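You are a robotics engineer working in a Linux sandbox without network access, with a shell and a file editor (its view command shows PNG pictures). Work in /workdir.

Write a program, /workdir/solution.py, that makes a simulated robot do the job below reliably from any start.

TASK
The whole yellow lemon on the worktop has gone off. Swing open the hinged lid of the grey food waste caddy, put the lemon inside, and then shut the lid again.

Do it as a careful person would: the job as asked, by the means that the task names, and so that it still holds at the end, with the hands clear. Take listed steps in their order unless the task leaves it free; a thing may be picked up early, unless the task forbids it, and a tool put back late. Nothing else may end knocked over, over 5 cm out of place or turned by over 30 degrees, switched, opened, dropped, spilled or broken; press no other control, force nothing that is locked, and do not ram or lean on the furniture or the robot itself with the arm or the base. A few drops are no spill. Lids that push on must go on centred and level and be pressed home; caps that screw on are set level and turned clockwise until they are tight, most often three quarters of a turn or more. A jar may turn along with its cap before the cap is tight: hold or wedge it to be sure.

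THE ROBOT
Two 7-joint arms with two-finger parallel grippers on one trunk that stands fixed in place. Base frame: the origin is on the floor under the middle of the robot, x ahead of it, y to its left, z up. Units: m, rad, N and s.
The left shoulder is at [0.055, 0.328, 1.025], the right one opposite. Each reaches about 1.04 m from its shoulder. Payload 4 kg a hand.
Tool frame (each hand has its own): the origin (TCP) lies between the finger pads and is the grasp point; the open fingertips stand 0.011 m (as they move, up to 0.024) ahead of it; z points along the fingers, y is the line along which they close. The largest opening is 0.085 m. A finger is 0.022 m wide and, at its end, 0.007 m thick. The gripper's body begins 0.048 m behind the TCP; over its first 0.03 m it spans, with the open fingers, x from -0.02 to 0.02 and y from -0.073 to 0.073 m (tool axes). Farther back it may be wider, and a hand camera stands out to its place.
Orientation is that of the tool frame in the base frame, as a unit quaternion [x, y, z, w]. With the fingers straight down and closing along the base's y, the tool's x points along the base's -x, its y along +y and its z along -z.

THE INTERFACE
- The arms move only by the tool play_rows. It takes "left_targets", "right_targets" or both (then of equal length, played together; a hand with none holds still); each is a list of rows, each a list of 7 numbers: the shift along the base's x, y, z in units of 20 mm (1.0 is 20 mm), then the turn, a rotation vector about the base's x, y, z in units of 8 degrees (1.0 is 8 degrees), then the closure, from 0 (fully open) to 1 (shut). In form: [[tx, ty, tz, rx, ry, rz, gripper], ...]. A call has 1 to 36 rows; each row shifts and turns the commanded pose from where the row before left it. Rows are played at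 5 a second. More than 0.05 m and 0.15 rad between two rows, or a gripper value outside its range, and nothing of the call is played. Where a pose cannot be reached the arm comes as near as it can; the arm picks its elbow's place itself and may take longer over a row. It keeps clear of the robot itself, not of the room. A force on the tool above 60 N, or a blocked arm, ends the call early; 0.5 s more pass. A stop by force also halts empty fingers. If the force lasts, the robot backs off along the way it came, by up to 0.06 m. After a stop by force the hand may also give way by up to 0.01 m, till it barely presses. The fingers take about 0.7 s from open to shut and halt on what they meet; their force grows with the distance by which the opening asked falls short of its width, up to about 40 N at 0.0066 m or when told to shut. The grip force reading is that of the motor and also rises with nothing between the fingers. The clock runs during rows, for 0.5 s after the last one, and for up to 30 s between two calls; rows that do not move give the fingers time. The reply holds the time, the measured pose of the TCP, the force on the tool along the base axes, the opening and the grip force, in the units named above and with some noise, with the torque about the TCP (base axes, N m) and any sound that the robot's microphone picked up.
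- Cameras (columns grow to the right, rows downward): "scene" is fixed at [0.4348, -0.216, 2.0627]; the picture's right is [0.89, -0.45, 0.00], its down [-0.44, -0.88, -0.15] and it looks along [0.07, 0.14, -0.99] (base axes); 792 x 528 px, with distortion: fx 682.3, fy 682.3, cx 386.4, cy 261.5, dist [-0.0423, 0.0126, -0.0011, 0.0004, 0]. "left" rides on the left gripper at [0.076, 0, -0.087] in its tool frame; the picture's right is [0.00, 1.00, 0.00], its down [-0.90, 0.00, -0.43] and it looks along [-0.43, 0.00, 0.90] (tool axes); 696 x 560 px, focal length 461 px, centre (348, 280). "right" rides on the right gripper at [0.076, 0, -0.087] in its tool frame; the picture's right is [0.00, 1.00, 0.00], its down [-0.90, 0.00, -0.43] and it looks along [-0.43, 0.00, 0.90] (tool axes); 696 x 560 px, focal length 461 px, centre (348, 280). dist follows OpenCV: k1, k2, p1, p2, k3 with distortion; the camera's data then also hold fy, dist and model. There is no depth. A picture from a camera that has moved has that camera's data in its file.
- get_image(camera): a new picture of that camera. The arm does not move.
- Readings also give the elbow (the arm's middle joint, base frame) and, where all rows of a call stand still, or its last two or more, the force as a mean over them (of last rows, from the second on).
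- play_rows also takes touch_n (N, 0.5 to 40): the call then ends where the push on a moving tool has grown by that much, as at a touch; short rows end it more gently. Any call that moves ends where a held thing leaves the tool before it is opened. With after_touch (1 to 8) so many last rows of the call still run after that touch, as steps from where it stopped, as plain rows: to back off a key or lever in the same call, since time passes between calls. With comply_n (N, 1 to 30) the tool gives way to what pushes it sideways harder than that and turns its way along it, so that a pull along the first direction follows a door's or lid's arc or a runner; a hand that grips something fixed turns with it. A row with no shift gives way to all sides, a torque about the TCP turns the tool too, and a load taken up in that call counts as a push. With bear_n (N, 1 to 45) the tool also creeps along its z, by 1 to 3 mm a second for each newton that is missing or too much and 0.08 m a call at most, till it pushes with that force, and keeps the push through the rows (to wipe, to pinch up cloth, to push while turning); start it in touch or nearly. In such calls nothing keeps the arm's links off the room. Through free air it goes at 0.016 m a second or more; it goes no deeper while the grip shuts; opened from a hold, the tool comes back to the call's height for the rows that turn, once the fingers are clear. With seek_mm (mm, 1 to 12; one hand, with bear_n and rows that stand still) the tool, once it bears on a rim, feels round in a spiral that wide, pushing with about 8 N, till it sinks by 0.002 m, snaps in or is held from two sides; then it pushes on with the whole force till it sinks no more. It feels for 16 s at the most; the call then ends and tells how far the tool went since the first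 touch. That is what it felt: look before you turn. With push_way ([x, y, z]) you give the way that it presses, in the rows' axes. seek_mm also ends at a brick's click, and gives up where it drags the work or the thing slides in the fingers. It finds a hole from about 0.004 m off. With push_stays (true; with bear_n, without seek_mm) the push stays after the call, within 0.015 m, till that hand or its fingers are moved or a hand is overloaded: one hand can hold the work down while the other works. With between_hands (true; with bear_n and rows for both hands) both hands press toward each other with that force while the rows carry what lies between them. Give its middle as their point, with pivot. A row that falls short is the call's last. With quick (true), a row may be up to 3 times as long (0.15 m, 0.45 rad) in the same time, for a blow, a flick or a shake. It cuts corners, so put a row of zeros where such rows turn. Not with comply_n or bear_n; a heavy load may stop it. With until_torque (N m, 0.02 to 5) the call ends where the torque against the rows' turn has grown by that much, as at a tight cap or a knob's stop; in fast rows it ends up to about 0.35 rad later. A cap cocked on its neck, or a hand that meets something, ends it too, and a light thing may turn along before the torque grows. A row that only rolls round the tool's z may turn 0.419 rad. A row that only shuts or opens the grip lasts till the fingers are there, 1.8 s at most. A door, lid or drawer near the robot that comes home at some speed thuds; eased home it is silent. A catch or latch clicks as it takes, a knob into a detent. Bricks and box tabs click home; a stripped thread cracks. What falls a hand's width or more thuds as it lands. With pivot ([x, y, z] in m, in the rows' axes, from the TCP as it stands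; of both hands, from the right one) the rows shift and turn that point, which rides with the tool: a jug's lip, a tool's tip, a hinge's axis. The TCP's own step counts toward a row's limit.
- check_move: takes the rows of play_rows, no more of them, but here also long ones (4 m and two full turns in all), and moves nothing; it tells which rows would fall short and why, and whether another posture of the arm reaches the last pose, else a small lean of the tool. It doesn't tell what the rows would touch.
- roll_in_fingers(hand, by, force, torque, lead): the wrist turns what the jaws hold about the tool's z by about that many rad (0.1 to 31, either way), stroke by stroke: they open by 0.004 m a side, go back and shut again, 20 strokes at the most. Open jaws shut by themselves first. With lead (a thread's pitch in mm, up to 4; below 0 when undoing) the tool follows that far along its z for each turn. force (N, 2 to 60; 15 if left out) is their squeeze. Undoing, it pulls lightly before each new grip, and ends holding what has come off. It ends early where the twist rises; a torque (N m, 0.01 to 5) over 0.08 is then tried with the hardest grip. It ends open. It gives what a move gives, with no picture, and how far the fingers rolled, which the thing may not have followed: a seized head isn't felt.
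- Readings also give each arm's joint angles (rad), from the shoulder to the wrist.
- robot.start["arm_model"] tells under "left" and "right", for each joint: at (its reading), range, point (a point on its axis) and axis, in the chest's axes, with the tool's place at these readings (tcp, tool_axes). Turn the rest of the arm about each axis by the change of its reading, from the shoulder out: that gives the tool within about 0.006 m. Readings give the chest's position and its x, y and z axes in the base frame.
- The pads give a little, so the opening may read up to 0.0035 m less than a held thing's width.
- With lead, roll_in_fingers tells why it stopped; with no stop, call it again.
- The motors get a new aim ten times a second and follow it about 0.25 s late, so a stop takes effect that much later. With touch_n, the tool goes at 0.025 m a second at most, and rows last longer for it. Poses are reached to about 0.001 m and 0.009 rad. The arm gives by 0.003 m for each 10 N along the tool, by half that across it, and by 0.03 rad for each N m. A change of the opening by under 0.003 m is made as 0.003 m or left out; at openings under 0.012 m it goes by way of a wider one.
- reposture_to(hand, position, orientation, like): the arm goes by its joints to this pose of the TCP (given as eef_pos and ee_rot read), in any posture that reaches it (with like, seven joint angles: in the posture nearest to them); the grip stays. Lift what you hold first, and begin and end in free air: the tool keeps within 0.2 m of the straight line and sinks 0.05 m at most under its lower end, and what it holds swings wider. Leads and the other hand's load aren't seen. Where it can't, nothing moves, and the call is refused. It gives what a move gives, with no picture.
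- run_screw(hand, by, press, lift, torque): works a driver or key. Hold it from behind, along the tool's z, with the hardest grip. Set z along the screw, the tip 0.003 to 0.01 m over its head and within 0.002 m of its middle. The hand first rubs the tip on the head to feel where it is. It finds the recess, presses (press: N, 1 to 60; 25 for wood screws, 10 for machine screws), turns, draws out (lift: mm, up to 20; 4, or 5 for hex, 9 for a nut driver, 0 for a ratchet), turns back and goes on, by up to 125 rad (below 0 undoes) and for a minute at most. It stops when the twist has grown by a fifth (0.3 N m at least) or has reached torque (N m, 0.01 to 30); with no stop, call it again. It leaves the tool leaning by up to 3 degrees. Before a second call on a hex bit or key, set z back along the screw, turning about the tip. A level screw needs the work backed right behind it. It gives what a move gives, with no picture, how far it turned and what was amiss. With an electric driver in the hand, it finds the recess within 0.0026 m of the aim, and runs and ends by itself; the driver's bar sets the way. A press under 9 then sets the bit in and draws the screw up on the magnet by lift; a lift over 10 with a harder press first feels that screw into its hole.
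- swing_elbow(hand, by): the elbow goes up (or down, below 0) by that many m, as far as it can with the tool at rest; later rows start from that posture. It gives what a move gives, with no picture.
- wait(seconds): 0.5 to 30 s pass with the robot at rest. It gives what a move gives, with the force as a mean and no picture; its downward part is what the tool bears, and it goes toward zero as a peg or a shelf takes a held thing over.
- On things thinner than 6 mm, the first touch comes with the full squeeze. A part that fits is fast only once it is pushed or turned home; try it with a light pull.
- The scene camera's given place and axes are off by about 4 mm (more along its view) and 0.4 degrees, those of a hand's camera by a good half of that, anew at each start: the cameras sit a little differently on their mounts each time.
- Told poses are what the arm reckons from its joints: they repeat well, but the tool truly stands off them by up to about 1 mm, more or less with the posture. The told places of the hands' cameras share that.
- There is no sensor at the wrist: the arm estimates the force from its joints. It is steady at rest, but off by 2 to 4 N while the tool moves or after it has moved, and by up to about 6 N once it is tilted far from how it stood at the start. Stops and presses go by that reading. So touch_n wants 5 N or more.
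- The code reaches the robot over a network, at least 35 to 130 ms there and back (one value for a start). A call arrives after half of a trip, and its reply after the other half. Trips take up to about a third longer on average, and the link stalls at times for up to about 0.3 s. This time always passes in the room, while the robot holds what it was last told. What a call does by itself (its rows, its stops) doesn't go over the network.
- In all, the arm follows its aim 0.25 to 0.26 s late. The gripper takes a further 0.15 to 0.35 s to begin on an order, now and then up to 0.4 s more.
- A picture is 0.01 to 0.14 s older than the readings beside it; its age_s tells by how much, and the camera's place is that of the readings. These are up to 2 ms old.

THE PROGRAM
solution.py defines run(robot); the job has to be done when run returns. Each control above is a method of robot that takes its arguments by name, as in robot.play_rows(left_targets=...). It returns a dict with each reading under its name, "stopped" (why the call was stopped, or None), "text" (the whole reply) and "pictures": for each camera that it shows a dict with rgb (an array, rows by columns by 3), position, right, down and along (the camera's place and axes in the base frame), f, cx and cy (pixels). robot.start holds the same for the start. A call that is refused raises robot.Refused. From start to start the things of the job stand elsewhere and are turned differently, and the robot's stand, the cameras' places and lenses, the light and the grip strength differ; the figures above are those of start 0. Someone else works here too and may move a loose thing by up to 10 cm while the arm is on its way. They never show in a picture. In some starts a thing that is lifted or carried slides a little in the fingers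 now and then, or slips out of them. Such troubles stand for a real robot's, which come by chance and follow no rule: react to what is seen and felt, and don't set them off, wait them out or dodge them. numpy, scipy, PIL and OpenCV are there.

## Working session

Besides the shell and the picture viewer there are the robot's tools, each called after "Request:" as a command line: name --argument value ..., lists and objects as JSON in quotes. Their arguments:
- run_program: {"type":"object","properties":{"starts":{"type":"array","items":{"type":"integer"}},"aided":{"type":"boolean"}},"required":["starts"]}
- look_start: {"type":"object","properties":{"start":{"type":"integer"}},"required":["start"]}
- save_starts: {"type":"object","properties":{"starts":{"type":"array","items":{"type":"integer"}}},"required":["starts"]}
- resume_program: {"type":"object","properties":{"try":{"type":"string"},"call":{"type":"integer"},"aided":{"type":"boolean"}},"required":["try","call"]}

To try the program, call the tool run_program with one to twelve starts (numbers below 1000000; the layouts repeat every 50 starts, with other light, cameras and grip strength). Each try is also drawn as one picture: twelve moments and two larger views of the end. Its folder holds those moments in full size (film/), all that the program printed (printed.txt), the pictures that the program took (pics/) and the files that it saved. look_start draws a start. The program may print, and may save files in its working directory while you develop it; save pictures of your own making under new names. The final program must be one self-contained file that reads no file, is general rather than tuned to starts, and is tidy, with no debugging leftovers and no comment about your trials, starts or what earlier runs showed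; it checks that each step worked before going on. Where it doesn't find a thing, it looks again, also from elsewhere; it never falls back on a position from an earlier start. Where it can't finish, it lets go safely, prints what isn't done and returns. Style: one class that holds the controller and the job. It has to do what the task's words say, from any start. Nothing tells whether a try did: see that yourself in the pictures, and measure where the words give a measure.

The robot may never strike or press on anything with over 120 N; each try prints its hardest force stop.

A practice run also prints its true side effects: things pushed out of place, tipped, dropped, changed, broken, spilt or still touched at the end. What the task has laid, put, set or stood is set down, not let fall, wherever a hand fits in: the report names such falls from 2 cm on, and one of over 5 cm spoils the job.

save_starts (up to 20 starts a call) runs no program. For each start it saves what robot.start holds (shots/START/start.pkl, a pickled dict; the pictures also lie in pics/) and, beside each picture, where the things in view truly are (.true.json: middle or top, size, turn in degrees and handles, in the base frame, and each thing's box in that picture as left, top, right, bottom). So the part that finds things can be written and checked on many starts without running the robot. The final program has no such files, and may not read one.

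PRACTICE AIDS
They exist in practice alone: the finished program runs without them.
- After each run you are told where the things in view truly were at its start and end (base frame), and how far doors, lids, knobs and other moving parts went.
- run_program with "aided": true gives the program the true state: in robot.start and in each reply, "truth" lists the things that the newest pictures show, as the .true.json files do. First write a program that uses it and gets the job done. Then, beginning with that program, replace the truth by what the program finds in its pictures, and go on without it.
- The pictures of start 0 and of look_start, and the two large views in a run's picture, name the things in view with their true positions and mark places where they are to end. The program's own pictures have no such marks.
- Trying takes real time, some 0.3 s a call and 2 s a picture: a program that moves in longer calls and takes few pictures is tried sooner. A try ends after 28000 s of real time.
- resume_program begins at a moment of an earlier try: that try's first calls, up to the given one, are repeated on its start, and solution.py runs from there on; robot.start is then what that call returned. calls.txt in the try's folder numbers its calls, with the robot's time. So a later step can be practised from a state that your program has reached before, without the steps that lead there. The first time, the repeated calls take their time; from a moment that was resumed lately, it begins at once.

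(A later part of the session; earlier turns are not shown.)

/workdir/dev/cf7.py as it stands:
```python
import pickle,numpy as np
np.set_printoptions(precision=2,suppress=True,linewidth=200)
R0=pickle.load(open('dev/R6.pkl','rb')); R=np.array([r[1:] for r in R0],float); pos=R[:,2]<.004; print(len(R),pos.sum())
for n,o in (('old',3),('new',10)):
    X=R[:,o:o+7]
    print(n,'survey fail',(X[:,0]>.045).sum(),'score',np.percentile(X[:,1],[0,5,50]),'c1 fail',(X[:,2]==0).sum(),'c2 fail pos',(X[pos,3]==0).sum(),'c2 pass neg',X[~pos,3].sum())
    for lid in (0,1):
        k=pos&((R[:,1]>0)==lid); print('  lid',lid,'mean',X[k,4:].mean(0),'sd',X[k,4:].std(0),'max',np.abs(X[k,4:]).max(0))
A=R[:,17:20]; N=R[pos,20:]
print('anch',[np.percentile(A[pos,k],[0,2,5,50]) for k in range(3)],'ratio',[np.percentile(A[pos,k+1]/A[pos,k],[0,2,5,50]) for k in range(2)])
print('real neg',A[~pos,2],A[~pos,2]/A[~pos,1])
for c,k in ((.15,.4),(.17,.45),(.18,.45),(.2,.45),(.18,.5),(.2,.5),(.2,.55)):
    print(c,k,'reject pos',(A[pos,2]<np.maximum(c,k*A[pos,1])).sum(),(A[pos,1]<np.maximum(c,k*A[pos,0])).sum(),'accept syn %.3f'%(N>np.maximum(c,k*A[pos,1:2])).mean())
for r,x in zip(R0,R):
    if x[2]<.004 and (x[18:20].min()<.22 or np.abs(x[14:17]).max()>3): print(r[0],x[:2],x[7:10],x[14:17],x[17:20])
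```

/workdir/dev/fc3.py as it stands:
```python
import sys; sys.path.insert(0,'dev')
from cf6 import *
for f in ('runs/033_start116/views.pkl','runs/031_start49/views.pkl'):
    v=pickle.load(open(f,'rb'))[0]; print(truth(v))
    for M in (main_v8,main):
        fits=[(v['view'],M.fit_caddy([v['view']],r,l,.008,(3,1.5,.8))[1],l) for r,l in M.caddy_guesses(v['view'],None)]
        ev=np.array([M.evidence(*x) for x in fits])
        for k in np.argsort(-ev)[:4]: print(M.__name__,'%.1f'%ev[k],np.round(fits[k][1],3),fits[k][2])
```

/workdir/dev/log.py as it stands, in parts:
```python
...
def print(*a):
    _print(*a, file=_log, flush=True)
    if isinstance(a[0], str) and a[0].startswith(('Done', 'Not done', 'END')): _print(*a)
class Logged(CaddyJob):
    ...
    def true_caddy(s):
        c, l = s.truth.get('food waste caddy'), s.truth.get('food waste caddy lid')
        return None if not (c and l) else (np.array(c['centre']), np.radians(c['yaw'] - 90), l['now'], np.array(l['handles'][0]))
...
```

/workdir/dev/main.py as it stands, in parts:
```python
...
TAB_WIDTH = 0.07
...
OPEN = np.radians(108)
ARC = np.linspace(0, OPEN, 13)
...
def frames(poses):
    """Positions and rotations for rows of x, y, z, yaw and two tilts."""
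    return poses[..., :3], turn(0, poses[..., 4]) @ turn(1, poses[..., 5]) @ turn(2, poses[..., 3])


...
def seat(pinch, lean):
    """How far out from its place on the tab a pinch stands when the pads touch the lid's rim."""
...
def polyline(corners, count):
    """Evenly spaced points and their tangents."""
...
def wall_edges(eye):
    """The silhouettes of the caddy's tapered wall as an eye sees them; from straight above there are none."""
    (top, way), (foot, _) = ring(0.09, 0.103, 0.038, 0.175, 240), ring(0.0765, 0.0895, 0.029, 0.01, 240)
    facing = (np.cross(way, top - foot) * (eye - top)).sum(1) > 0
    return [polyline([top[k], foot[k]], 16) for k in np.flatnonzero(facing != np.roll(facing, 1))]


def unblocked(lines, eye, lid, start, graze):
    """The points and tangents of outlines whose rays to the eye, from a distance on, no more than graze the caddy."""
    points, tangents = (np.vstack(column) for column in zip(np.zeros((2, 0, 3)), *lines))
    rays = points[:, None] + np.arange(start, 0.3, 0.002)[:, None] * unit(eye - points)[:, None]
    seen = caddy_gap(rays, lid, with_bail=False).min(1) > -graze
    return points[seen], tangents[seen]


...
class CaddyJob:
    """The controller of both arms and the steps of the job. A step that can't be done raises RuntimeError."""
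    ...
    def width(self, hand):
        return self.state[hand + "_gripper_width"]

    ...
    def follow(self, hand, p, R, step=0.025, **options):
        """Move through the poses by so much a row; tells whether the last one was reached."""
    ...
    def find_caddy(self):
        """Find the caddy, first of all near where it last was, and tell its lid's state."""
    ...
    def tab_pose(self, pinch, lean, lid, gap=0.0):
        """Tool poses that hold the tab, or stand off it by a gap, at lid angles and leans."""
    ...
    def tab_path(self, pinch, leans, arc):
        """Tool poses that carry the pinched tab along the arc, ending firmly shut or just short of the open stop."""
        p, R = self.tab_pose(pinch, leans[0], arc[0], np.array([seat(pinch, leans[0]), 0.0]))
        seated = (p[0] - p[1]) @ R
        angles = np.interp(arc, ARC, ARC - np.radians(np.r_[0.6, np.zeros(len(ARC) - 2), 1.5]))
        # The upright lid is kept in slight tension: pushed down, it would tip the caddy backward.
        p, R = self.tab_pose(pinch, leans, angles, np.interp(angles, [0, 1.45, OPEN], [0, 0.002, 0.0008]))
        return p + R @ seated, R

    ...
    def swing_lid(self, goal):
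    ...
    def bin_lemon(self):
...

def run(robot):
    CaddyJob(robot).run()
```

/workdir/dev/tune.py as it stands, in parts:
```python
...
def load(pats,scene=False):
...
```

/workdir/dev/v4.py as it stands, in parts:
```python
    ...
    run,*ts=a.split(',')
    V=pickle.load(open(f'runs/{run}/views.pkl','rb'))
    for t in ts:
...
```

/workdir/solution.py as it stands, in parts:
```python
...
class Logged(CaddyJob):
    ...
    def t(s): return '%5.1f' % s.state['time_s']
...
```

```bash
cd /workdir; python - <<'E'
s=open('dev/main.py').read()
old=s[s.index("    facing = (np.cross(way, top - foot)"):s.index("def unblocked")]
new="""    facing = np.flatnonzero((np.cross(way, top - foot) * (eye - top)).sum(1) > 0)
    leftward = facing[np.argsort(np.cross(top[facing], eye)[:, 2])]
    return [polyline([top[k], foot[k]], 16) for k in np.r_[leftward[:1], leftward[-1:]]]


"""
s=s.replace(old,new)
open('dev/main.py','w').write(s)
E
export OMP_NUM_THREADS=1; python dev/fc3.py | grep '^main '; python dev/cf6.py; python dev/cf7.py;  python dev/fc2.py 2>/dev/null
```

```text
main 105.2 [ 0.66 -0.07  0.9   0.14 -0.   -0.  ] 0.0
main 84.8 [ 0.66 -0.07  0.9   3.29  0.    0.  ] 0.0
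main 52.8 [ 0.65 -0.07  0.9   3.31 -0.    0.  ] 1.8849555921538759
main 47.0 [ 0.66 -0.07  0.9   0.15 -0.    0.  ] 1.8849555921538759
main 79.6 [ 0.65 -0.34  0.9   1.56 -0.    0.  ] 0.0
main 75.7 [ 0.65 -0.34  0.9   4.74 -0.   -0.  ] 0.0
main 57.0 [ 0.65 -0.35  0.9   1.59 -0.    0.  ] 1.8849555921538759
main 23.8 [ 0.65 -0.35  0.9   4.61  0.   -0.  ] 1.8849555921538759
122 111
old survey fail 0 score [0.42 0.44 0.53] c1 fail 0 c2 fail pos 0 c2 pass neg 1.0
  lid 0 mean [-0.51  0.17  0.4 ] sd [1.29 0.72 0.88] max [3.57 1.6  1.69]
  lid 1 mean [-0.44  0.16 -0.11] sd [0.76 0.82 0.96] max [1.93 2.56 2.5 ]
new survey fail 0 score [0.39 0.42 0.52] c1 fail 1 c2 fail pos 0 c2 pass neg 0.0
  lid 0 mean [-0.68  0.23  0.42] sd [1.49 0.75 0.85] max [3.49 2.1  1.97]
  lid 1 mean [-0.47  0.15 -0.12] sd [0.75 0.83 0.96] max [1.89 2.51 2.55]
anch [array([0.35, 0.37, 0.39, 0.48]), array([0.27, 0.31, 0.32, 0.44]), array([0.27, 0.28, 0.3 , 0.43])] ratio [array([0.6 , 0.68, 0.69, 0.94]), array([0.61, 0.68, 0.73, 0.99])]
real neg [0.07 0.17 0.12 0.06 0.07 0.09 0.06 0.06 0.06 0.07 0.07] [0.14 0.45 1.91 0.12 0.18 0.2  0.17 0.17 0.18 0.21 0.19]
0.15 0.4 reject pos 0 0 accept syn 0.056
0.17 0.45 reject pos 0 0 accept syn 0.029
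0.18 0.45 reject pos 0 0 accept syn 0.026
0.2 0.45 reject pos 0 0 accept syn 0.020
0.18 0.5 reject pos 0 0 accept syn 0.018
0.2 0.5 reject pos 0 0 accept syn 0.016
0.2 0.55 reject pos 0 0 accept syn 0.012
runs/025_start54/views.pkl [36.8  0. ] [-3.01 -1.07  1.69] [-3.41 -0.94  1.87] [0.49 0.5  0.46]
runs/025_start61/views.pkl [38.2  0. ] [-1.15 -0.56 -0.86] [-3.18  0.49 -0.8 ] [0.5  0.44 0.38]
runs/031_start134/views.pkl [41.9  0. ] [-1.03  0.88 -0.03] [-3.05  0.3  -0.03] [0.44 0.32 0.41]
runs/033_start134/views.pkl [41.6  0. ] [2.46 1.55 0.06] [-3.15  1.08 -0.72] [0.41 0.36 0.4 ]
runs/034_start111/views.pkl [36.8  0. ] [-2.34 -0.8  -0.98] [-3.37 -0.47 -0.04] [0.5  0.42 0.41]
runs/036_start73/views.pkl [37.6  0. ] [-3.57 -0.4  -0.35] [-3.49 -0.61 -0.41] [0.43 0.4  0.47]
Still running in the background as job /tmp/bash_jobs.1000/ce1a5588ea78 (pid 10709).
```

```bash
cd /workdir; python - <<'E'
import glob,re,numpy as np
for f in sorted(glob.glob('runs/*/log.txt')):
    L=[(l,np.array(list(map(float,m.groups())))) for l in open(f) for m in [re.search(r'true \[\s*([-\d.]+)\s+([-\d.]+)\s*\]',l)] if m]
    k=[i for i in range(1,len(L)) if np.linalg.norm(L[i][1]-L[i-1][1])>.032]
    if k:
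        i=k[0]; print(f[5:-8],' | '.join('%s %.0f'%(' '.join(L[j][0].split()[:3])[:20],1000*np.linalg.norm(L[j][1]-L[j-1][1])) for j in range(max(1,i-2),min(len(L),i+2))))
E
```

```text
017_start16 30.1 survey 0.0126 0 | 34.2 confirm True 0 | 36.3 confirm False 72 | 50.9 find_caddy [ 0
017_start7 25.6 survey 0.0072 0 | 27.9 confirm True 0 | 29.9 confirm False 76 | 40.3 find_caddy [ 0
018_start26 109.8 survey 0.0008 0 | 112.5 confirm True 0 | 114.5 confirm True 60 | 146.9 survey inf 0
022_start23 29.0 survey 0.0075 0 | 31.8 confirm True 0 | 34.0 confirm False 61 | 44.9 find_caddy [ 0
022_start8 28.0 survey 0.0028 0 | 29.7 confirm True 0 | 31.8 confirm True 64 | 47.3 find_caddy [ 4
024_start18 33.4 survey 0.0092 0 | 36.1 confirm True 0 | 38.3 confirm False 49 | 49.5 find_caddy [ 0
024_start20 64.1 survey 0.0037 0 | 67.1 confirm True 0 | 68.9 confirm True 44 | 95.6 survey 0.0130 12
025_start23 32.8 survey 0.0087 0 | 35.9 confirm True 60 | 38.0 confirm False 25
025_start68 33.4 survey 0.0103 0 | 36.0 confirm True 0 | 38.0 confirm False 65 | 49.6 find_caddy [ 0
026_start20 91.6 survey 0.0010 0 | 94.5 confirm True 0 | 96.3 confirm False 49 | 108.8 find_caddy [ 0
026_start76 92.8 survey 0.0020 0 | 95.6 confirm True 0 | 97.7 confirm True 81 | 116.4 find_caddy [ 0
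031_start197 35.0 confirm True 0 | 60.6 survey 0.0186 20 | 97.3 survey inf 67 | 97.3 PUT right 0
031_start97 30.6 survey 0.0057 0 | 33.8 confirm True 0 | 36.0 confirm False 62 | 47.0 find_caddy [ 0
033_start149 32.4 survey 0.0063 0 | 35.1 confirm True 0 | 37.1 confirm False 62 | 47.8 find_caddy [ 23
034_start107 28.6 survey 0.0031 0 | 31.2 confirm True 0 | 33.2 confirm False 67 | 43.4 find_caddy [ 0
036_start107 28.2 survey 0.0026 0 | 30.9 confirm True 0 | 32.8 confirm False 95 | 43.6 find_caddy [ 0
036_start207 29.7 survey 0.0058 0 | 32.1 confirm True 0 | 33.9 confirm False 66 | 44.6 find_caddy [ 0
036_start57 32.0 survey 0.0028 0 | 34.6 confirm True 0 | 36.4 confirm False 85 | 47.3 find_caddy [ 6
036_start84 36.0 survey 0.0082 0 | 38.9 confirm True 0 | 40.8 confirm True 84 | 57.9 find_caddy [ 10
```

```bash
sleep 200; cat /tmp/bash_jobs.1000/ce1a5588ea78/stdout | tail -16
```

```text
runs/036_start73/views.pkl [37.6  0. ] [-3.57 -0.4  -0.35] [-3.49 -0.61 -0.41] [0.43 0.4  0.47]
scene 0 42
    [array([46.76, 54.72, 73.92, 83.91, 93.21]), array([23.68, 43.94, 54.4 , 62.56, 69.21]), array([ 1.88,  2.59,  6.39, 13.49, 15.66])] [-3.5   3.17 20.95]
    [array([ 54.53,  65.5 ,  79.68,  90.39, 105.04]), array([30.94, 49.6 , 61.83, 71.42, 84.75]), array([ 2.42,  2.81,  6.64, 13.73, 15.56])] [-5.16  4.37 19.96]
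scene 1.8849555921538759 42
    [array([  0.  ,  76.87, 108.56, 124.84, 139.64]), array([21.74, 49.05, 66.37, 81.54, 84.54]), array([  1.36,   3.09,   6.52,  12.21, 526.45])] [-21.74  18.07  42.17]
    [array([  0.  ,  84.18, 117.83, 137.85, 149.88]), array([22.95, 53.16, 73.49, 85.93, 96.81]), array([  2.84,   3.13,   6.67,  12.52, 436.83])] [-22.95  20.21  42.16]
put_in 1.8849555921538759 38
    [array([0.  , 0.  , 0.  , 0.01,  nan]), array([0.01, 0.45, 0.54, 0.57, 0.58]), array([ 0.17,  0.24,  1.03,  2.27, 67.67])] 
    [array([0.  , 0.  , 0.  , 0.01,  nan]), array([0.01, 0.41, 0.54, 0.57, 0.58]), array([ 0.17,  0.49,  1.11,  2.73, 67.67])] 
swing_once 0 37
    [array([0.  , 0.  , 0.  , 0.01, 0.01]), array([0.44, 0.46, 0.51, 0.56, 0.58]), array([0.18, 0.41, 1.33, 3.03, 4.4 ])] 
    [array([0.  , 0.  , 0.  , 0.  , 0.01]), array([0.42, 0.45, 0.51, 0.56, 0.58]), array([0.17, 0.33, 1.27, 2.91, 4.29])] 
swing_once 1.8849555921538759 38
    [array([0.  , 0.  , 0.01, 0.02, 0.03]), array([0.42, 0.44, 0.55, 0.64, 0.67]), array([0.35, 0.51, 1.51, 3.16, 3.93])] 
    [array([0.  , 0.  , 0.01, 0.02, 0.03]), array([0.41, 0.42, 0.54, 0.63, 0.67]), array([0.43, 0.56, 1.67, 3.12, 3.79])] 
```

```bash
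cd /workdir; cp dev/main.py dev/main_v9.py; cat > dev/drag.py <<'E'


class Drag(Logged):
    home = None
    opened = False
    def swing_once(s, plan, goal, press):
        if goal: s.home = s.true_caddy()[0].copy()
        s.closing = not goal
        return super().swing_once(plan, goal, press)
    def back_off(s, hand):
        if s.closing and s.lid == 0:
            d = (s.true_caddy()[0] - s.home) * [1, 1, 0]; way = frames(s.caddy)[1][:, 0] * -1
            target = 0.034 if s.caddy[0] > 0.6 else 0.044
            s.follow(hand, s.aim[hand][0] + way * (target - d @ way), s.aim[hand][1], step=0.002)
        super().back_off(hand)
Logged = Drag
E
cat dev/main.py dev/log.py dev/drag.py > solution.py
```

```text
(no output)
```

Request:
run_program --starts '[97,76]' --aided true

```text
start 97: the program ran to its end; ended at 168 s after 60 calls; force stops 0; side effects: none; picture: runs/037_start97/film.png
truly, at the start (base frame, m): food waste caddy lid middle [0.541, -0.395, 1.095], turned to -0.0 degrees (shut 0.0, open 108.0); lemon middle [0.555, -0.042, 0.928]; food waste caddy middle [0.54, -0.395, 0.994], turned 95.0 degrees; food waste caddy handle middle [0.447, -0.403, 1.053], turned to -94.0 degrees (shut -94.0, open 94.0)
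truly, at the end (base frame, m): food waste caddy lid middle [0.497, -0.396, 1.095], turned to -0.0 degrees (shut 0.0, open 108.0); food waste caddy middle [0.496, -0.396, 0.994], turned 95.0 degrees; food waste caddy handle middle [0.403, -0.404, 1.053], turned to -94.0 degrees (shut -94.0, open 94.0)
truly, parts that move: food waste caddy lid turns from 0 (shut) to 108 (open) degrees: -0 at the start, -0 to 108 on the way, -0 at the end; food waste caddy handle turns from -94 (shut) to 94 (open) degrees: -94 at the start, -94 to -94 on the way, -94 at the end
Done: the lemon lies in the caddy and the lid is shut.
END 167.8 cpu 20

start 76: the program ran to its end; ended at 182 s after 63 calls; force stops 0; side effects: none; picture: runs/037_start76/film.png
truly, at the start (base frame, m): food waste caddy lid middle [0.691, -0.221, 1.096], turned to -0.0 degrees (shut 0.0, open 108.0); lemon middle [0.592, 0.04, 0.928]; food waste caddy middle [0.691, -0.221, 0.995], turned 94.0 degrees; food waste caddy handle middle [0.597, -0.227, 1.053], turned to -94.0 degrees (shut -94.0, open 94.0)
truly, at the end (base frame, m): food waste caddy lid middle [0.657, -0.22, 1.095], turned to -0.0 degrees (shut 0.0, open 108.0); lemon middle [0.676, -0.274, 0.932]; food waste caddy middle [0.656, -0.22, 0.994], turned 92.0 degrees
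truly, parts that move: food waste caddy lid turns from 0 (shut) to 108 (open) degrees: -0 at the start, -0 to 108 on the way, -0 at the end; food waste caddy handle turns from -94 (shut) to 94 (open) degrees: -94 at the start, -94 to -94 on the way, -94 at the end; spray head slides from 0 (shut) to 150 (open) mm: -0 at the start, -0 to -0 on the way, -0 at the end; tap lever turns from 0 (shut) to 24 (open) degrees: 0 at the start, 0 to 0 on the way, 0 at the end
Done: the lemon lies in the caddy and the lid is shut.
END 181.8 cpu 20
```

```bash
cd /workdir; cat dev/main.py dev/log.py > solution.py
```

```text
(no output)
```

Request:
run_program --starts '[84,184,134,96,76,23]' --aided true

```text
start 84: the program ran to its end; ended at 187 s after 64 calls; force stops 0; side effects: none; picture: runs/038_start84/film.png
truly, at the start (base frame, m): food waste caddy lid middle [0.649, -0.269, 1.095], turned to -0.0 degrees (shut 0.0, open 108.0); lemon middle [0.694, 0.409, 0.928]; food waste caddy middle [0.65, -0.269, 0.994], turned -102.0 degrees; food waste caddy handle middle [0.742, -0.288, 1.053], turned to -94.0 degrees (shut -94.0, open 94.0)
truly, at the end (base frame, m): food waste caddy lid middle [0.655, -0.27, 1.095], turned to -0.0 degrees (shut 0.0, open 108.0); lemon middle [0.686, -0.314, 0.933]; food waste caddy middle [0.656, -0.271, 0.994], turned -102.0 degrees
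truly, parts that move: food waste caddy lid turns from 0 (shut) to 108 (open) degrees: -0 at the start, -0 to 108 on the way, -0 at the end; food waste caddy handle turns from -94 (shut) to 94 (open) degrees: -94 at the start, -94 to -94 on the way, -94 at the end; spray rocker turns from 12 (shut) to 0 (open) degrees: 0 at the start, 0 to 0 on the way, 0 at the end; spray head slides from 0 (shut) to 150 (open) mm: -0 at the start, -0 to -0 on the way, -0 at the end; toaster browning dial turns from 0 (shut) to 250 (open) degrees: 100 at the start, 100 to 100 on the way, 100 at the end; strainer knob slides from 0 (shut) to 4 (open) mm: 0 at the start, 0 to 0 on the way, 0 at the end
Done: the lemon lies in the caddy and the lid is shut.
END 187.0 cpu 20

start 184: the program ran to its end; ended at 192 s after 65 calls; force stops 0; side effects: none; picture: runs/038_start184/film.png
truly, at the start (base frame, m): food waste caddy lid middle [0.649, -0.269, 1.095], turned to -0.0 degrees (shut 0.0, open 108.0); lemon middle [0.694, 0.409, 0.928]; food waste caddy middle [0.65, -0.269, 0.994], turned -102.0 degrees; food waste caddy handle middle [0.742, -0.288, 1.053], turned to -94.0 degrees (shut -94.0, open 94.0)
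truly, at the end (base frame, m): food waste caddy lid middle [0.652, -0.272, 1.095], turned to -0.0 degrees (shut 0.0, open 108.0); lemon middle [0.682, -0.328, 0.934]; food waste caddy middle [0.653, -0.272, 0.994], turned -103.0 degrees
truly, parts that move: food waste caddy lid turns from 0 (shut) to 108 (open) degrees: -0 at the start, -0 to 108 on the way, -0 at the end; food waste caddy handle turns from -94 (shut) to 94 (open) degrees: -94 at the start, -94 to -94 on the way, -94 at the end; spray rocker turns from 12 (shut) to 0 (open) degrees: 0 at the start, 0 to 0 on the way, 0 at the end; toaster browning dial turns from 0 (shut) to 250 (open) degrees: 100 at the start, 100 to 100 on the way, 100 at the end; spray head slides from 0 (shut) to 150 (open) mm: -0 at the start, -0 to -0 on the way, -0 at the end; pause button slides from 3 (shut) to 0 (open) mm: -0 at the start, -0 to -0 on the way, -0 at the end; toaster cancel button slides from 0 (shut) to 2 (open) mm: -0 at the start, -0 to -0 on the way, -0 at the end; strainer knob slides from 0 (shut) to 4 (open) mm: 0 at the start, 0 to 0 on the way, 0 at the end
Done: the lemon lies in the caddy and the lid is shut.
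END 192.1 cpu 19

start 134: the program ran to its end; ended at 199 s after 66 calls; force stops 0; side effects: none; picture: runs/038_start134/film.png
truly, at the start (base frame, m): food waste caddy lid middle [0.649, -0.269, 1.095], turned to -0.0 degrees (shut 0.0, open 108.0); lemon middle [0.694, 0.409, 0.928]; food waste caddy middle [0.65, -0.269, 0.994], turned -102.0 degrees; food waste caddy handle middle [0.742, -0.288, 1.053], turned to -94.0 degrees (shut -94.0, open 94.0)
truly, at the end (base frame, m): food waste caddy lid middle [0.651, -0.272, 1.095], turned to -0.0 degrees (shut 0.0, open 108.0); lemon middle [0.683, -0.324, 0.934]; food waste caddy middle [0.652, -0.272, 0.994], turned -102.0 degrees
truly, parts that move: food waste caddy lid turns from 0 (shut) to 108 (open) degrees: -0 at the start, -0 to 108 on the way, -0 at the end; food waste caddy handle turns from -94 (shut) to 94 (open) degrees: -94 at the start, -94 to -94 on the way, -94 at the end; spray rocker turns from 12 (shut) to 0 (open) degrees: 0 at the start, 0 to 0 on the way, 0 at the end; toaster browning dial turns from 0 (shut) to 250 (open) degrees: 100 at the start, 100 to 100 on the way, 100 at the end; spray head slides from 0 (shut) to 150 (open) mm: -0 at the start, -0 to -0 on the way, -0 at the end; top drawer slides from 0 (shut) to 475 (open) mm: 0 at the start, 0 to 0 on the way, 0 at the end
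Done: the lemon lies in the caddy and the lid is shut.
END 198.4 cpu 20

start 96: the program ran to its end; ended at 174 s after 61 calls; force stops 0; side effects: none; picture: runs/038_start96/film.png
truly, at the start (base frame, m): food waste caddy lid middle [0.605, -0.162, 1.095], turned to -0.0 degrees (shut 0.0, open 108.0); lemon middle [0.847, 0.124, 0.928]; food waste caddy middle [0.604, -0.161, 0.994], turned 48.0 degrees; food waste caddy handle middle [0.534, -0.098, 1.053], turned to -94.0 degrees (shut -94.0, open 94.0); sponge middle [0.697, -0.47, 0.914]; greasy plate middle [0.442, -0.682, 0.91], turned -135.0 degrees
truly, at the end (base frame, m): food waste caddy lid middle [0.603, -0.161, 1.095], turned to -0.0 degrees (shut 0.0, open 108.0); food waste caddy middle [0.602, -0.161, 0.994], turned 48.0 degrees; dish cloth middle [0.11, -0.797, 0.901], its own corners [[0.111, -0.601, 0.901], [-0.08, -0.788, 0.902], [0.106, -0.984, 0.901], [0.297, -0.797, 0.903]], 100% lying open; tall glass middle [0.269, -0.933, 0.975], turned -135.0 degrees; tumbler middle [0.343, -0.852, 0.946], turned -135.0 degrees; greasy plate middle [0.442, -0.682, 0.91], turned -135.0 degrees
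truly, parts that move: food waste caddy lid turns from 0 (shut) to 108 (open) degrees: -0 at the start, -0 to 108 on the way, -0 at the end; food waste caddy handle turns from -94 (shut) to 94 (open) degrees: -94 at the start, -94 to -94 on the way, -94 at the end; spray rocker turns from 12 (shut) to 0 (open) degrees: 0 at the start, 0 to 0 on the way, 0 at the end; pause button slides from 3 (shut) to 0 (open) mm: -0 at the start, -0 to -0 on the way, -0 at the end; spray head slides from 0 (shut) to 150 (open) mm: -0 at the start, -0 to -0 on the way, -0 at the end
Done: the lemon lies in the caddy and the lid is shut.
END 174.3 cpu 22

start 76: the program ran to its end; ended at 179 s after 62 calls; force stops 0; side effects: none; picture: runs/038_start76/film.png
truly, at the start (base frame, m): food waste caddy lid middle [0.691, -0.221, 1.096], turned to -0.0 degrees (shut 0.0, open 108.0); lemon middle [0.592, 0.04, 0.928]; food waste caddy middle [0.691, -0.221, 0.995], turned 94.0 degrees; food waste caddy handle middle [0.597, -0.227, 1.053], turned to -94.0 degrees (shut -94.0, open 94.0)
truly, at the end (base frame, m): food waste caddy lid middle [0.687, -0.223, 1.095], turned to -0.0 degrees (shut 0.0, open 108.0); lemon middle [0.711, -0.278, 0.932]; food waste caddy middle [0.686, -0.223, 0.994], turned 92.0 degrees
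truly, parts that move: food waste caddy lid turns from 0 (shut) to 108 (open) degrees: -0 at the start, -0 to 108 on the way, -0 at the end; food waste caddy handle turns from -94 (shut) to 94 (open) degrees: -94 at the start, -94 to -94 on the way, -94 at the end; spray head slides from 0 (shut) to 150 (open) mm: -0 at the start, -0 to -0 on the way, -0 at the end; tap lever turns from 0 (shut) to 24 (open) degrees: 0 at the start, 0 to 0 on the way, 0 at the end; tap temperature collar turns from 0 (shut) to 80 (open) degrees: 0 at the start, 0 to 0 on the way, 0 at the end
Done: the lemon lies in the caddy and the lid is shut.
END 178.4 cpu 20

start 23: the program ran to its end; ended at 181 s after 61 calls; force stops 0; side effects: none; picture: runs/038_start23/film.png
truly, at the start (base frame, m): food waste caddy lid middle [0.709, -0.222, 1.095], turned to -0.0 degrees (shut 0.0, open 108.0); lemon middle [0.737, 0.393, 0.928]; food waste caddy middle [0.71, -0.222, 0.994], turned -65.0 degrees
truly, at the end (base frame, m): food waste caddy lid middle [0.71, -0.217, 1.095], turned to -0.0 degrees (shut 0.0, open 108.0); lemon middle [0.754, -0.248, 0.934]; food waste caddy middle [0.711, -0.216, 0.994], turned -64.0 degrees
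truly, parts that move: food waste caddy lid turns from 0 (shut) to 108 (open) degrees: -0 at the start, -0 to 108 on the way, -0 at the end; food waste caddy handle turns from -94 (shut) to 94 (open) degrees: -94 at the start, -94 to -94 on the way, -94 at the end; pause button slides from 3 (shut) to 0 (open) mm: -0 at the start, -0 to -0 on the way, -0 at the end; spray rocker turns from 12 (shut) to 0 (open) degrees: 0 at the start, 0 to 0 on the way, 0 at the end; spray head slides from 0 (shut) to 150 (open) mm: -0 at the start, -0 to -0 on the way, -0 at the end; tap spout turns from -29 (shut) to 75 (open) degrees: -29.3 at the start, -29.3 to -29.3 on the way, -29.3 at the end; toaster browning dial turns from 0 (shut) to 250 (open) degrees: 100 at the start, 100 to 100 on the way, 100 at the end
Done: the lemon lies in the caddy and the lid is shut.
END 180.4 cpu 19
```

```bash
cd /workdir; for d in runs/038_*; do echo $d; grep -E '!!|##|confirm False|swing False|NO ROUTE|LAY' $d/log.txt | cut -c1-200; grep -E 'SWING' $d/log.txt | head -1;  grep -oE 'true \[[^]]*\]' $d/log.txt | uniq | tr '\n' ' '; echo; done; cat > dev/res84.py <<'E'


class Resumed(Logged):
    def calibrate(s, hand):
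        s.robot.start["pictures"][hand] = s.robot.get_image(camera=hand)["pictures"][hand]
        return super().calibrate(hand)
    def run(s):
        s.caddy = np.array([0.651, -0.27, 0.9, 2.934, 0, 0]); s.inward, s.front = np.array([1., 0, 0]), 0.5
        s.back_off('right')
        s.find_caddy(); s.swing_lid(OPEN); s.bin_lemon(); s.swing_lid(0.0)
Logged = Resumed
E
cat dev/main.py dev/log.py dev/res84.py > solution.py
```

```text
runs/038_start134
 20.6 SWING 1.1 right [0.009 0.    1.   ] [ -67.5 -112.5 -152.5 -190. ]
true [ 0.65  -0.269] true [ 0.653 -0.271] true [ 0.653 -0.27 ] true [ 0.652 -0.272] 
runs/038_start184
174.6   ## heard: thud
 20.1 SWING 1.2 right [0.009 0.    1.   ] [ -65.  -112.5 -152.5 -190. ]
true [ 0.65  -0.269] true [ 0.653 -0.27 ] true [ 0.654 -0.27 ] true [ 0.653 -0.272] 
runs/038_start23
 20.4 SWING 1.1 right [0.009 0.    1.   ] [ -72.5 -115.  -155.  -195. ]
true [ 0.71  -0.222] true [ 0.714 -0.221] true [ 0.712 -0.219] true [ 0.711 -0.216] 
runs/038_start76
 20.5 SWING 0.8 right [-0.009  0.     1.   ] [ 25.    2.5 -27.5 -57.5]
true [ 0.691 -0.221] true [ 0.694 -0.222] true [ 0.69  -0.224] true [ 0.686 -0.223] 
runs/038_start84
 20.3 SWING 1.3 right [ 0.009  0.    -1.   ] [ -65.  -112.5 -152.5 -192.5]
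true [ 0.65  -0.269] true [ 0.655 -0.27 ] true [ 0.655 -0.269] true [ 0.656 -0.271] 
runs/038_start96
 19.9 SWING 0.4 right [-0.009  0.     1.   ] [ 15.   -2.5 -22.5 -42.5]
true [ 0.604 -0.161] true [ 0.6   -0.159] true [ 0.602 -0.161] 
```

Request:
resume_program --try "036_start84" --call 12 --aided true

```text
start 84: the program ran to its end; ended at 222 s after 68 calls; force stops 0; side effects: none; picture: runs/039_start84/film.png
truly, at the start (base frame, m): food waste caddy lid middle [0.649, -0.269, 1.095], turned to -0.0 degrees (shut 0.0, open 108.0); lemon middle [0.694, 0.409, 0.928]; food waste caddy middle [0.65, -0.269, 0.994], turned -102.0 degrees; food waste caddy handle middle [0.742, -0.288, 1.053], turned to -94.0 degrees (shut -94.0, open 94.0)
truly, at the end (base frame, m): food waste caddy lid middle [0.63, -0.201, 1.095], turned to -0.0 degrees (shut 0.0, open 108.0); lemon middle [0.652, -0.234, 0.932]; food waste caddy middle [0.631, -0.201, 0.994], turned -106.0 degrees
truly, parts that move: food waste caddy lid turns from 0 (shut) to 108 (open) degrees: -0 at the start, -0 to 108 on the way, -0 at the end; food waste caddy handle turns from -94 (shut) to 94 (open) degrees: -94 at the start, -94 to -94 on the way, -94 at the end; spray rocker turns from 12 (shut) to 0 (open) degrees: 0 at the start, 0 to 0 on the way, 0 at the end; spray head slides from 0 (shut) to 150 (open) mm: -0 at the start, -0 to -0 on the way, -0 at the end; toaster browning dial turns from 0 (shut) to 250 (open) degrees: 100 at the start, 100 to 100 on the way, 100 at the end; strainer knob slides from 0 (shut) to 4 (open) mm: 0 at the start, 0 to 0 on the way, 0 at the end
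END 221.5 cpu 16
```

```bash
cd /workdir; cat > dev/dr.py <<'E'
import glob,re,numpy as np
rows=[]
for f in sorted(glob.glob('runs/02[5-9]*/log.txt')+glob.glob('runs/03*/log.txt')):
    L=open(f).read().split('\n'); last=None; sw=None; g=None
    for l in L:
        m=re.search(r'true \[\s*([-\d.]+)\s+([-\d.]+)\s*\] lid (\S+)',l)
        if ' SWING ' in l: sw=l; g=None
        if ' grip ' in l and '0.0655' in l: g=l.split(); before=last; err=lasterr
        if m:
            last=np.array([float(m[1]),float(m[2])]); e=re.search(r'tab err\(u,s,n\) \[(.*)\]',l); lasterr=e and e[1]
            if g and 'survey' in l:
                a=re.findall(r'\[([^]]*)\]',sw); lean=np.array(a[1].split(),float)
                if m[3]=='108': print(f[5:-8],'drag %4.0f'%(1000*np.linalg.norm(last-before)),'force',g[5],'pinch',a[0],'lean %.0f by %.0f'%(lean[0],lean[-1]-lean[0]),'err',err)
                g=None
E
python dev/dr.py | tail -62
```

```text
025_start23 drag    8 force 20.9 pinch 0.009 0.    1.    lean -78 by -112 err -1.7  0.1  1.4
025_start28 drag   12 force 18.7 pinch -0.009  0.     1.    lean 25 by -85 err  0.5  0.1 -0.7
025_start54 drag   14 force 19.7 pinch 0.009 0.    1.    lean -90 by -98 err -3.4 -1.1  1.8
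025_start61 drag    2 force 16.0 pinch 0.009 0.    1.    lean -62 by -115 err -1.1 -0.6 -0.8
025_start68 drag   13 force 21.2 pinch -0.009  0.122  1.    lean 5 by 0 err -1.5 -0.2  1.1
025_start70 drag   13 force 23.1 pinch -0.009  0.122  1.    lean 18 by 0 err -0.5  0.3  1. 
026_start2 drag   18 force 18.7 pinch  0.009  0.    -1.    lean -90 by -102 err 0.  0.1 1.6
026_start20 drag    7 force 18.0 pinch -0.009  0.     1.    lean 22 by -40 err 0.5 0.9 0.4
026_start7 drag    4 force 20.7 pinch -0.009 -0.244  1.    lean -2 by 0 err -0.6 -1.   0.2
026_start76 drag    9 force 22.5 pinch -0.009  0.     1.    lean 22 by -82 err  0.9  0.7 -0.2
031_start134 drag    5 force 18.2 pinch 0.009 0.    1.    lean -68 by -125 err -1.1  1.  -0. 
031_start147 drag   16 force 18.3 pinch -0.009  0.     1.    lean 2 by -80 err -0.8 -0.2  0. 
031_start149 drag   11 force 17.3 pinch -0.009  0.244  1.    lean 2 by 0 err -0.1  0.4  0.3
031_start197 drag   20 force 19.7 pinch -0.009  0.     1.    lean 5 by -80 err -1.7  0.6  1.2
031_start47 drag   29 force 22.7 pinch -0.009  0.     1.    lean 5 by -80 err -2.2 -0.5  0.3
031_start49 drag   15 force 17.2 pinch -0.009  0.244 -1.    lean 2 by 0 err -1.2 -0.2  0.8
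031_start84 drag   15 force 16.6 pinch  0.009  0.    -1.    lean -65 by -128 err -1.6 -0.1  1.4
031_start88 drag    2 force 23.5 pinch -0.009  0.     1.    lean 25 by -60 err  0.8  1.  -0.7
031_start89 drag   19 force 20.8 pinch 0.009 0.    1.    lean -90 by -95 err -2.  -0.2  0.8
031_start96 drag   16 force 28.4 pinch -0.009  0.    -1.    lean 15 by -58 err  1.1 -0.3  1.2
031_start97 drag   20 force 19.1 pinch -0.009  0.     1.    lean 12 by -80 err -1.6  1.2  0. 
031_start99 drag    5 force 20.9 pinch -0.009  0.244  1.    lean 2 by 0 err 0.4 0.1 0.6
033_start107 drag    7 force 19.6 pinch -0.009 -0.244  1.    lean -2 by 0 err -0.8  0.2  0.4
033_start116 drag    6 force 17.8 pinch -0.009  0.     1.    lean 28 by -88 err -0.1 -0.3  0.5
033_start134 drag    4 force 18.8 pinch 0.009 0.    1.    lean -68 by -125 err 2.6 1.6 0. 
033_start138 drag    2 force 17.9 pinch -0.009  0.     1.    lean 25 by -58 err  0.9  0.9 -0.2
033_start141 drag    2 force 17.1 pinch -0.009  0.    -1.    lean -25 by -110 err -1.7 -1.1  0.8
033_start146 drag   13 force 22.5 pinch -0.009  0.     1.    lean 18 by -58 err  1.2 -0.5 -0.4
033_start149 drag   13 force 18.5 pinch 0.009 0.    1.    lean -78 by -92 err  0.7 -0.5  0.1
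033_start96 drag   13 force 24.7 pinch -0.009  0.     1.    lean 15 by -58 err  1.5 -0.6  1.4
034_start103 drag    1 force 16.9 pinch  0.009  0.    -1.    lean -60 by -110 err -2.4  0.8  1.5
034_start107 drag   14 force 23.4 pinch -0.009  0.     1.    lean 12 by -48 err -0.4 -0.6  1.2
034_start111 drag    6 force 19.2 pinch 0.009 0.    1.    lean -62 by -115 err -2.6 -0.9 -1.2
034_start116 drag    2 force 17.7 pinch -0.009  0.     1.    lean 28 by -88 err  1.2 -0.9  0.3
034_start128 drag    7 force 21.4 pinch -0.009  0.     1.    lean 22 by -85 err  1.1  1.5 -0.1
034_start196 drag   14 force 19.8 pinch -0.009  0.     1.    lean 18 by -58 err -0.9  0.1  1.5
036_start107 drag   11 force 24.2 pinch -0.009  0.     1.    lean 12 by -52 err -0.7  0.4  1.8
036_start207 drag   12 force 19.8 pinch -0.009  0.     1.    lean 15 by -50 err -0.3 -0.2  1.6
036_start57 drag   10 force 21.4 pinch -0.009  0.     1.    lean 15 by -48 err -0.9  0.6  0.8
036_start67 drag    0 force 19.3 pinch -0.009  0.     1.    lean 22 by -82 err  0.2  0.3 -0.2
036_start73 drag   15 force 19.7 pinch 0.009 0.    1.    lean -72 by -122 err -3.8 -0.6 -0.4
036_start76 drag   11 force 19.2 pinch -0.009  0.     1.    lean 25 by -82 err  0.8  1.2 -1.4
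036_start78 drag    9 force 19.0 pinch -0.009  0.     1.    lean 22 by -85 err -0.1 -0.4 -0.1
036_start84 drag   19 force 17.1 pinch 0.009 0.    1.    lean -72 by -112 err -3.6  0.1  1.1
036_start88 drag    2 force 23.2 pinch -0.009  0.     1.    lean 25 by -60 err  1.2  0.7 -1. 
036_start91 drag    1 force 17.1 pinch -0.009  0.    -1.    lean -28 by -108 err -0.6  0.4  1.5
036_start96 drag   13 force 25.4 pinch -0.009  0.    -1.    lean 15 by -58 err  1.  -0.4  1.3
036_start97 drag   17 force 18.7 pinch -0.009  0.     1.    lean 2 by -80 err -1.9  1.2  0.5
037_start76 drag   10 force 19.2 pinch -0.009  0.     1.    lean 25 by -82 err  1.3  0.8 -1.8
037_start97 drag    8 force 18.6 pinch -0.009  0.     1.    lean 2 by -80 err -1.9  1.6  0.5
038_start134 drag    4 force 18.2 pinch 0.009 0.    1.    lean -68 by -122 err -2.4  0.7 -0.9
038_start184 drag    3 force 18.0 pinch 0.009 0.    1.    lean -65 by -125 err -2.4 -0.1  0.1
038_start23 drag    4 force 21.6 pinch 0.009 0.    1.    lean -72 by -122 err -2.7  1.  -0.5
038_start76 drag    3 force 19.2 pinch -0.009  0.     1.    lean 25 by -82 err  1.7  1.1 -1.4
038_start84 drag    5 force 17.3 pinch  0.009  0.    -1.    lean -65 by -128 err -1.8  0.1  1.4
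038_start96 drag    4 force 27.7 pinch -0.009  0.     1.    lean 15 by -58 err  1.6 -0.5  1.7
039_start84 drag   20 force 16.9 pinch 0.009 0.    1.    lean -72 by -112 err -3.8 -0.   1.1
```

```bash
cd /workdir; cat > dev/mkswing.py <<'E'
import sys,pickle,re,numpy as np
run,which,tension,step=sys.argv[1],int(sys.argv[2]),sys.argv[3],sys.argv[4]
V=pickle.load(open(f'runs/{run}/views.pkl','rb')); v=[v for v in V if v['why']=='swing_once' and v['lid']>0][0]
L=[l for l in open(f'runs/{run}/log.txt') if float((l.split()+['x'])[0].replace('Done:','1e9').replace('END','1e9'))<v['t']]
sw=[l for l in L if ' SWING ' in l][-1]; g=[l for l in L if '0.0655' in l][-1]; t=g.split()[0]
call=[l.split()[0] for l in open(f'runs/{run}/calls.txt') if abs(float(l.split()[1])-float(t))<.11][0]
a=re.findall(r'\[([^]]*)\]',sw); pinch=[float(x) for x in a[0].split()]; leans=[float(x) for x in a[1].split()]
if abs(pinch[1])<.01: pinch[0]=np.sign(pinch[0])*.0085
s=open('dev/main.py').read().replace('[0, 0.002, 0.0008]',tension)
s+=f'''
def run(robot):
    CaddyJob.calibrate=lambda s,h:None
    j=CaddyJob(robot); j.caddy=np.array({v['caddy'].tolist()}); pinch={pinch}; hand='{sw.split()[3]}'
    leans=np.radians(np.interp(np.arange(13),[0,4,8,12],{leans})); j.opening[hand]=TAB_WIDTH-.0045
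    j.inward,j.front=np.array([1.,0,0]),5.
    j.aim[hand]=j.tab_pose(pinch,leans[0],0.,seat(pinch,leans[0])-.0012)
    p,R=j.tab_path(pinch,leans,ARC); out=[]
    if {which}:
        for k in range(1,13):
            j.follow(hand,p[k],R[k],step={step}); r=robot.get_image(camera='scene'); T={{t['name']:t for t in r['truth']}}
            c=T.get('food waste caddy'); l=T.get('food waste caddy lid')
            print(k,j.state[hand+'_wrist_force'],c and c['centre'],l and l['now'])
    else:
        j.follow(hand,p[1:-1],R[1:-1],step={step}); j.follow(hand,p[-1],R[-1],step=.001)
    print(j.width(hand)); j.lid=OPEN; j.back_off(hand)
'''
open('solution.py','w').write(s); print(run,'call',call)
E
python dev/mkswing.py 031_start47 1 '[0, 0.002, 0.0008]' 0.01; python dev/mkswing.py 036_start84 1 '[0, 0.002, 0.0008]' 0.01;  python dev/mkswing.py 031_start47 1 '[0, 0.002, 0.0008]' 0.01
```

```text
031_start47 call 14
036_start84 call 29
031_start47 call 14
```

Request:
resume_program --try "031_start47" --call 14 --aided true

```text
start 47: the program ran to its end; ended at 62 s after 27 calls; force stops 0; side effects: none; picture: runs/040_start47/film.png
truly, at the start (base frame, m): food waste caddy lid middle [0.541, -0.395, 1.095], turned to -0.0 degrees (shut 0.0, open 108.0); lemon middle [0.555, -0.042, 0.928]; food waste caddy middle [0.54, -0.395, 0.994], turned 95.0 degrees; food waste caddy handle middle [0.447, -0.403, 1.053], turned to -94.0 degrees (shut -94.0, open 94.0)
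truly, at the end (base frame, m): food waste caddy lid middle [0.385, -0.409, 1.179], turned to 108.0 degrees (shut 0.0, open 108.0); lemon middle [0.555, -0.042, 0.928]; food waste caddy middle [0.515, -0.396, 0.994], turned 96.0 degrees; food waste caddy handle middle [0.422, -0.405, 1.053], turned to -94.0 degrees (shut -94.0, open 94.0)
truly, parts that move: food waste caddy lid turns from 0 (shut) to 108 (open) degrees: -0 at the start, -0 to 108 on the way, 108 at the end; food waste caddy handle turns from -94 (shut) to 94 (open) degrees: -94 at the start, -94 to -94 on the way, -94 at the end
1 [-0.4, -1.9, -1.8] [0.541, -0.396, 0.994] 9.4
2 [2.4, -1.1, -1.6] [0.541, -0.395, 0.994] 18.4
3 [1.7, -0.6, -2.0] [0.542, -0.395, 0.994] 27.4
4 [1.5, -0.5, -4.1] [0.541, -0.395, 0.994] 36.4
5 [1.2, -2.5, -3.3] [0.543, -0.396, 0.994] 45.8
6 [1.7, -1.4, -4.9] [0.543, -0.396, 0.994] 55.4
7 [2.0, -2.4, -4.9] [0.545, -0.395, 0.995] 64.8
8 [1.4, -0.9, -4.5] [0.546, -0.395, 0.995] 74.5
9 [2.6, 0.6, -4.4] [0.546, -0.395, 0.995] 83.9
10 [2.9, -1.3, -4.0] [0.536, -0.395, 0.996] 90.7
11 [3.7, -0.8, -3.5] [0.515, -0.396, 0.994] 91.7
12 [1.5, -0.6, 1.7] [0.515, -0.396, 0.994] 99.0
0.0699
```

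```bash
cd /workdir; python dev/mkswing.py 031_start47 1 '[0, 0.0005, 0.0003]' 0.01
```

```text
031_start47 call 14
```

Request:
resume_program --try "031_start47" --call 14 --aided true

```text
start 47: the program ran to its end; ended at 63 s after 27 calls; force stops 0; side effects: none; picture: runs/041_start47/film.png
truly, at the start (base frame, m): food waste caddy lid middle [0.541, -0.395, 1.095], turned to -0.0 degrees (shut 0.0, open 108.0); lemon middle [0.555, -0.042, 0.928]; food waste caddy middle [0.54, -0.395, 0.994], turned 95.0 degrees; food waste caddy handle middle [0.447, -0.403, 1.053], turned to -94.0 degrees (shut -94.0, open 94.0)
truly, at the end (base frame, m): food waste caddy lid middle [0.389, -0.409, 1.179], turned to 108.0 degrees (shut 0.0, open 108.0); lemon middle [0.555, -0.042, 0.928]; food waste caddy middle [0.519, -0.397, 0.994], turned 95.0 degrees; food waste caddy handle middle [0.426, -0.406, 1.053], turned to -94.0 degrees (shut -94.0, open 94.0)
truly, parts that move: food waste caddy lid turns from 0 (shut) to 108 (open) degrees: -0 at the start, -0 to 108 on the way, 108 at the end; food waste caddy handle turns from -94 (shut) to 94 (open) degrees: -94 at the start, -94 to -94 on the way, -94 at the end
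1 [-0.3, -1.8, -1.2] [0.54, -0.395, 0.994] 9.1
2 [4.3, -0.2, -2.0] [0.54, -0.395, 0.994] 18.2
3 [2.3, 1.1, -2.3] [0.54, -0.395, 0.994] 27.3
4 [0.9, -1.2, -4.4] [0.541, -0.395, 0.994] 36.1
5 [1.8, -2.6, -4.7] [0.54, -0.395, 0.994] 45.2
6 [0.8, -3.6, -5.2] [0.541, -0.395, 0.994] 54.5
7 [1.2, -2.0, -5.8] [0.541, -0.395, 0.994] 63.3
8 [2.6, -1.0, -3.4] [0.542, -0.395, 0.994] 73.0
9 [1.6, -2.2, -5.1] [0.542, -0.395, 0.995] 82.5
10 [0.5, -3.5, -3.6] [0.537, -0.395, 0.995] 90.0
11 [2.7, -1.4, -5.1] [0.519, -0.397, 0.994] 92.7
12 [2.5, -1.8, 1.3] [0.519, -0.396, 0.994] 100.3
0.0699
```

```bash
cd /workdir; for r in 036_start88 036_start67 034_start103 033_start116 036_start91; do python dev/mkswing.py $r 1 '[0, 0.0005, 0.0003]' 0.01; done; python dev/mkswing.py 036_start67 1 '[0, 0.0005, 0.0003]' 0.01; grep -n "tension\|0.002, 0.0008\|1.45" dev/main_v[1-5].py | head
```

```text
036_start88 call 14
036_start67 call 14
034_start103 call 14
033_start116 call 15
036_start91 call 14
036_start67 call 14
dev/main_v1.py:126:    return np.array([1.35 * SIDE[hand], 0.0, 1.45, 0.0, 1.55, 0.0])
dev/main_v2.py:127:    return np.array([1.35 * SIDE[hand], 0.0, 1.45, 0.0, 1.55, 0.0])
dev/main_v3.py:128:    return np.array([1.35 * SIDE[hand], 0.0, 1.45, 0.0, 1.55, 0.0])
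dev/main_v3.py:797:        # The upright lid is kept in slight tension: pushed down, it would tip the caddy backward.
dev/main_v3.py:798:        p, R = self.tab_pose(pinch, leans, angles, np.interp(angles, [0, 1.45, OPEN], [0, 0.002, 0.0008]))
dev/main_v4.py:130:    return np.array([1.35 * SIDE[hand], 0.0, 1.45, 0.0, 1.55, 0.0])
dev/main_v4.py:838:        # The upright lid is kept in slight tension: pushed down, it would tip the caddy backward.
dev/main_v4.py:839:        p, R = self.tab_pose(pinch, leans, angles, np.interp(angles, [0, 1.45, OPEN], [0, 0.002, 0.0008]))
dev/main_v5.py:130:    return np.array([1.35 * SIDE[hand], 0.0, 1.45, 0.0, 1.55, 0.0])
dev/main_v5.py:853:        # The upright lid is kept in slight tension: pushed down, it would tip the caddy backward.
```

Request:
resume_program --try "036_start67" --call 14 --aided true

```text
start 67: the program ran to its end; ended at 67 s after 27 calls; force stops 0; side effects: none; picture: runs/042_start67/film.png
truly, at the start (base frame, m): food waste caddy lid middle [0.645, -0.15, 1.095], turned to -0.0 degrees (shut 0.0, open 108.0); lemon middle [0.619, 0.309, 0.928]; food waste caddy middle [0.644, -0.15, 0.994], turned 78.0 degrees; food waste caddy handle middle [0.553, -0.13, 1.053], turned to -94.0 degrees (shut -94.0, open 94.0)
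truly, at the end (base frame, m): food waste caddy lid middle [0.516, -0.123, 1.179], turned to 108.0 degrees (shut 0.0, open 108.0); lemon middle [0.619, 0.309, 0.928]; food waste caddy middle [0.644, -0.15, 0.994], turned 78.0 degrees; food waste caddy handle middle [0.552, -0.13, 1.053], turned to -94.0 degrees (shut -94.0, open 94.0)
truly, parts that move: food waste caddy lid turns from 0 (shut) to 108 (open) degrees: -0 at the start, -0 to 108 on the way, 108 at the end; food waste caddy handle turns from -94 (shut) to 94 (open) degrees: -94 at the start, -94 to -94 on the way, -94 at the end
1 [-0.4, -1.0, 0.0] [0.645, -0.151, 0.994] 8.7
2 [0.4, -1.0, 1.0] [0.644, -0.15, 0.994] 17.8
3 [-0.5, -1.9, 1.0] [0.645, -0.15, 0.994] 27.0
4 [-1.1, -1.5, -1.1] [0.644, -0.15, 0.994] 35.9
5 [-1.3, -1.7, -0.4] [0.644, -0.15, 0.994] 44.9
6 [0.7, -3.5, 2.2] [0.644, -0.15, 0.994] 53.6
7 [0.8, -0.8, 2.6] [0.644, -0.15, 0.994] 62.8
8 [-0.1, -2.0, 2.0] [0.644, -0.15, 0.994] 71.9
9 [0.2, -1.3, 1.4] [0.644, -0.15, 0.994] 80.9
10 [-0.1, -1.7, 4.1] [0.644, -0.15, 0.994] 89.7
11 [-0.4, -2.8, 3.0] [0.644, -0.15, 0.994] 98.9
12 [-1.1, -2.3, 4.9] [0.644, -0.15, 0.994] 106.3
0.07
```

```bash
cd /workdir; grep -c "swing False" runs/02[0-6]*/log.txt | grep -v ':0'; grep -n -A8 "def tab_path" dev/main_v2.py dev/main_v1.py | head -30; grep -E "back_off" runs/02[0-4]*/log.txt | cut -c1-90 | awk -F'[][]' '{split($2,a,","); if (a[3]>7||a[3]<-9) print}' | head -20
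```

```text
runs/020_start11/log.txt:6
runs/022_start22/log.txt:8
runs/022_start23/log.txt:1
runs/022_start8/log.txt:1
runs/024_start18/log.txt:1
runs/024_start20/log.txt:1
runs/025_start23/log.txt:1
runs/025_start68/log.txt:1
runs/026_start20/log.txt:1
runs/026_start76/log.txt:1
runs/020_start13/log.txt: 52.0 back_off 0.0699 [0.9, -1.8, 7.3] [-0.918, 0.127, -0.562, 1.
runs/020_start14/log.txt:147.0 back_off 0.07 [-0.2, -3.7, 8.9] [-0.721, 0.845, -0.241, 1.1
runs/022_start27/log.txt:219.3 back_off 0.0694 [0.7, -0.9, 8.9] [0.206, 0.511, 0.098, 1.03
runs/024_start22/log.txt:172.2 back_off 0.07 [2.2, 0.5, 7.8] [1.227, 0.757, -0.049, 1.66, 
runs/024_start7/log.txt:160.6 back_off 0.0692 [1.5, -1.1, 9.5] [-0.848, 0.248, -0.915, 1.5
```

```bash
cd /workdir; python dev/mkswing.py 036_start88 1 '[0, 0.001, 0.0006]' 0.01
```

```text
036_start88 call 14
```

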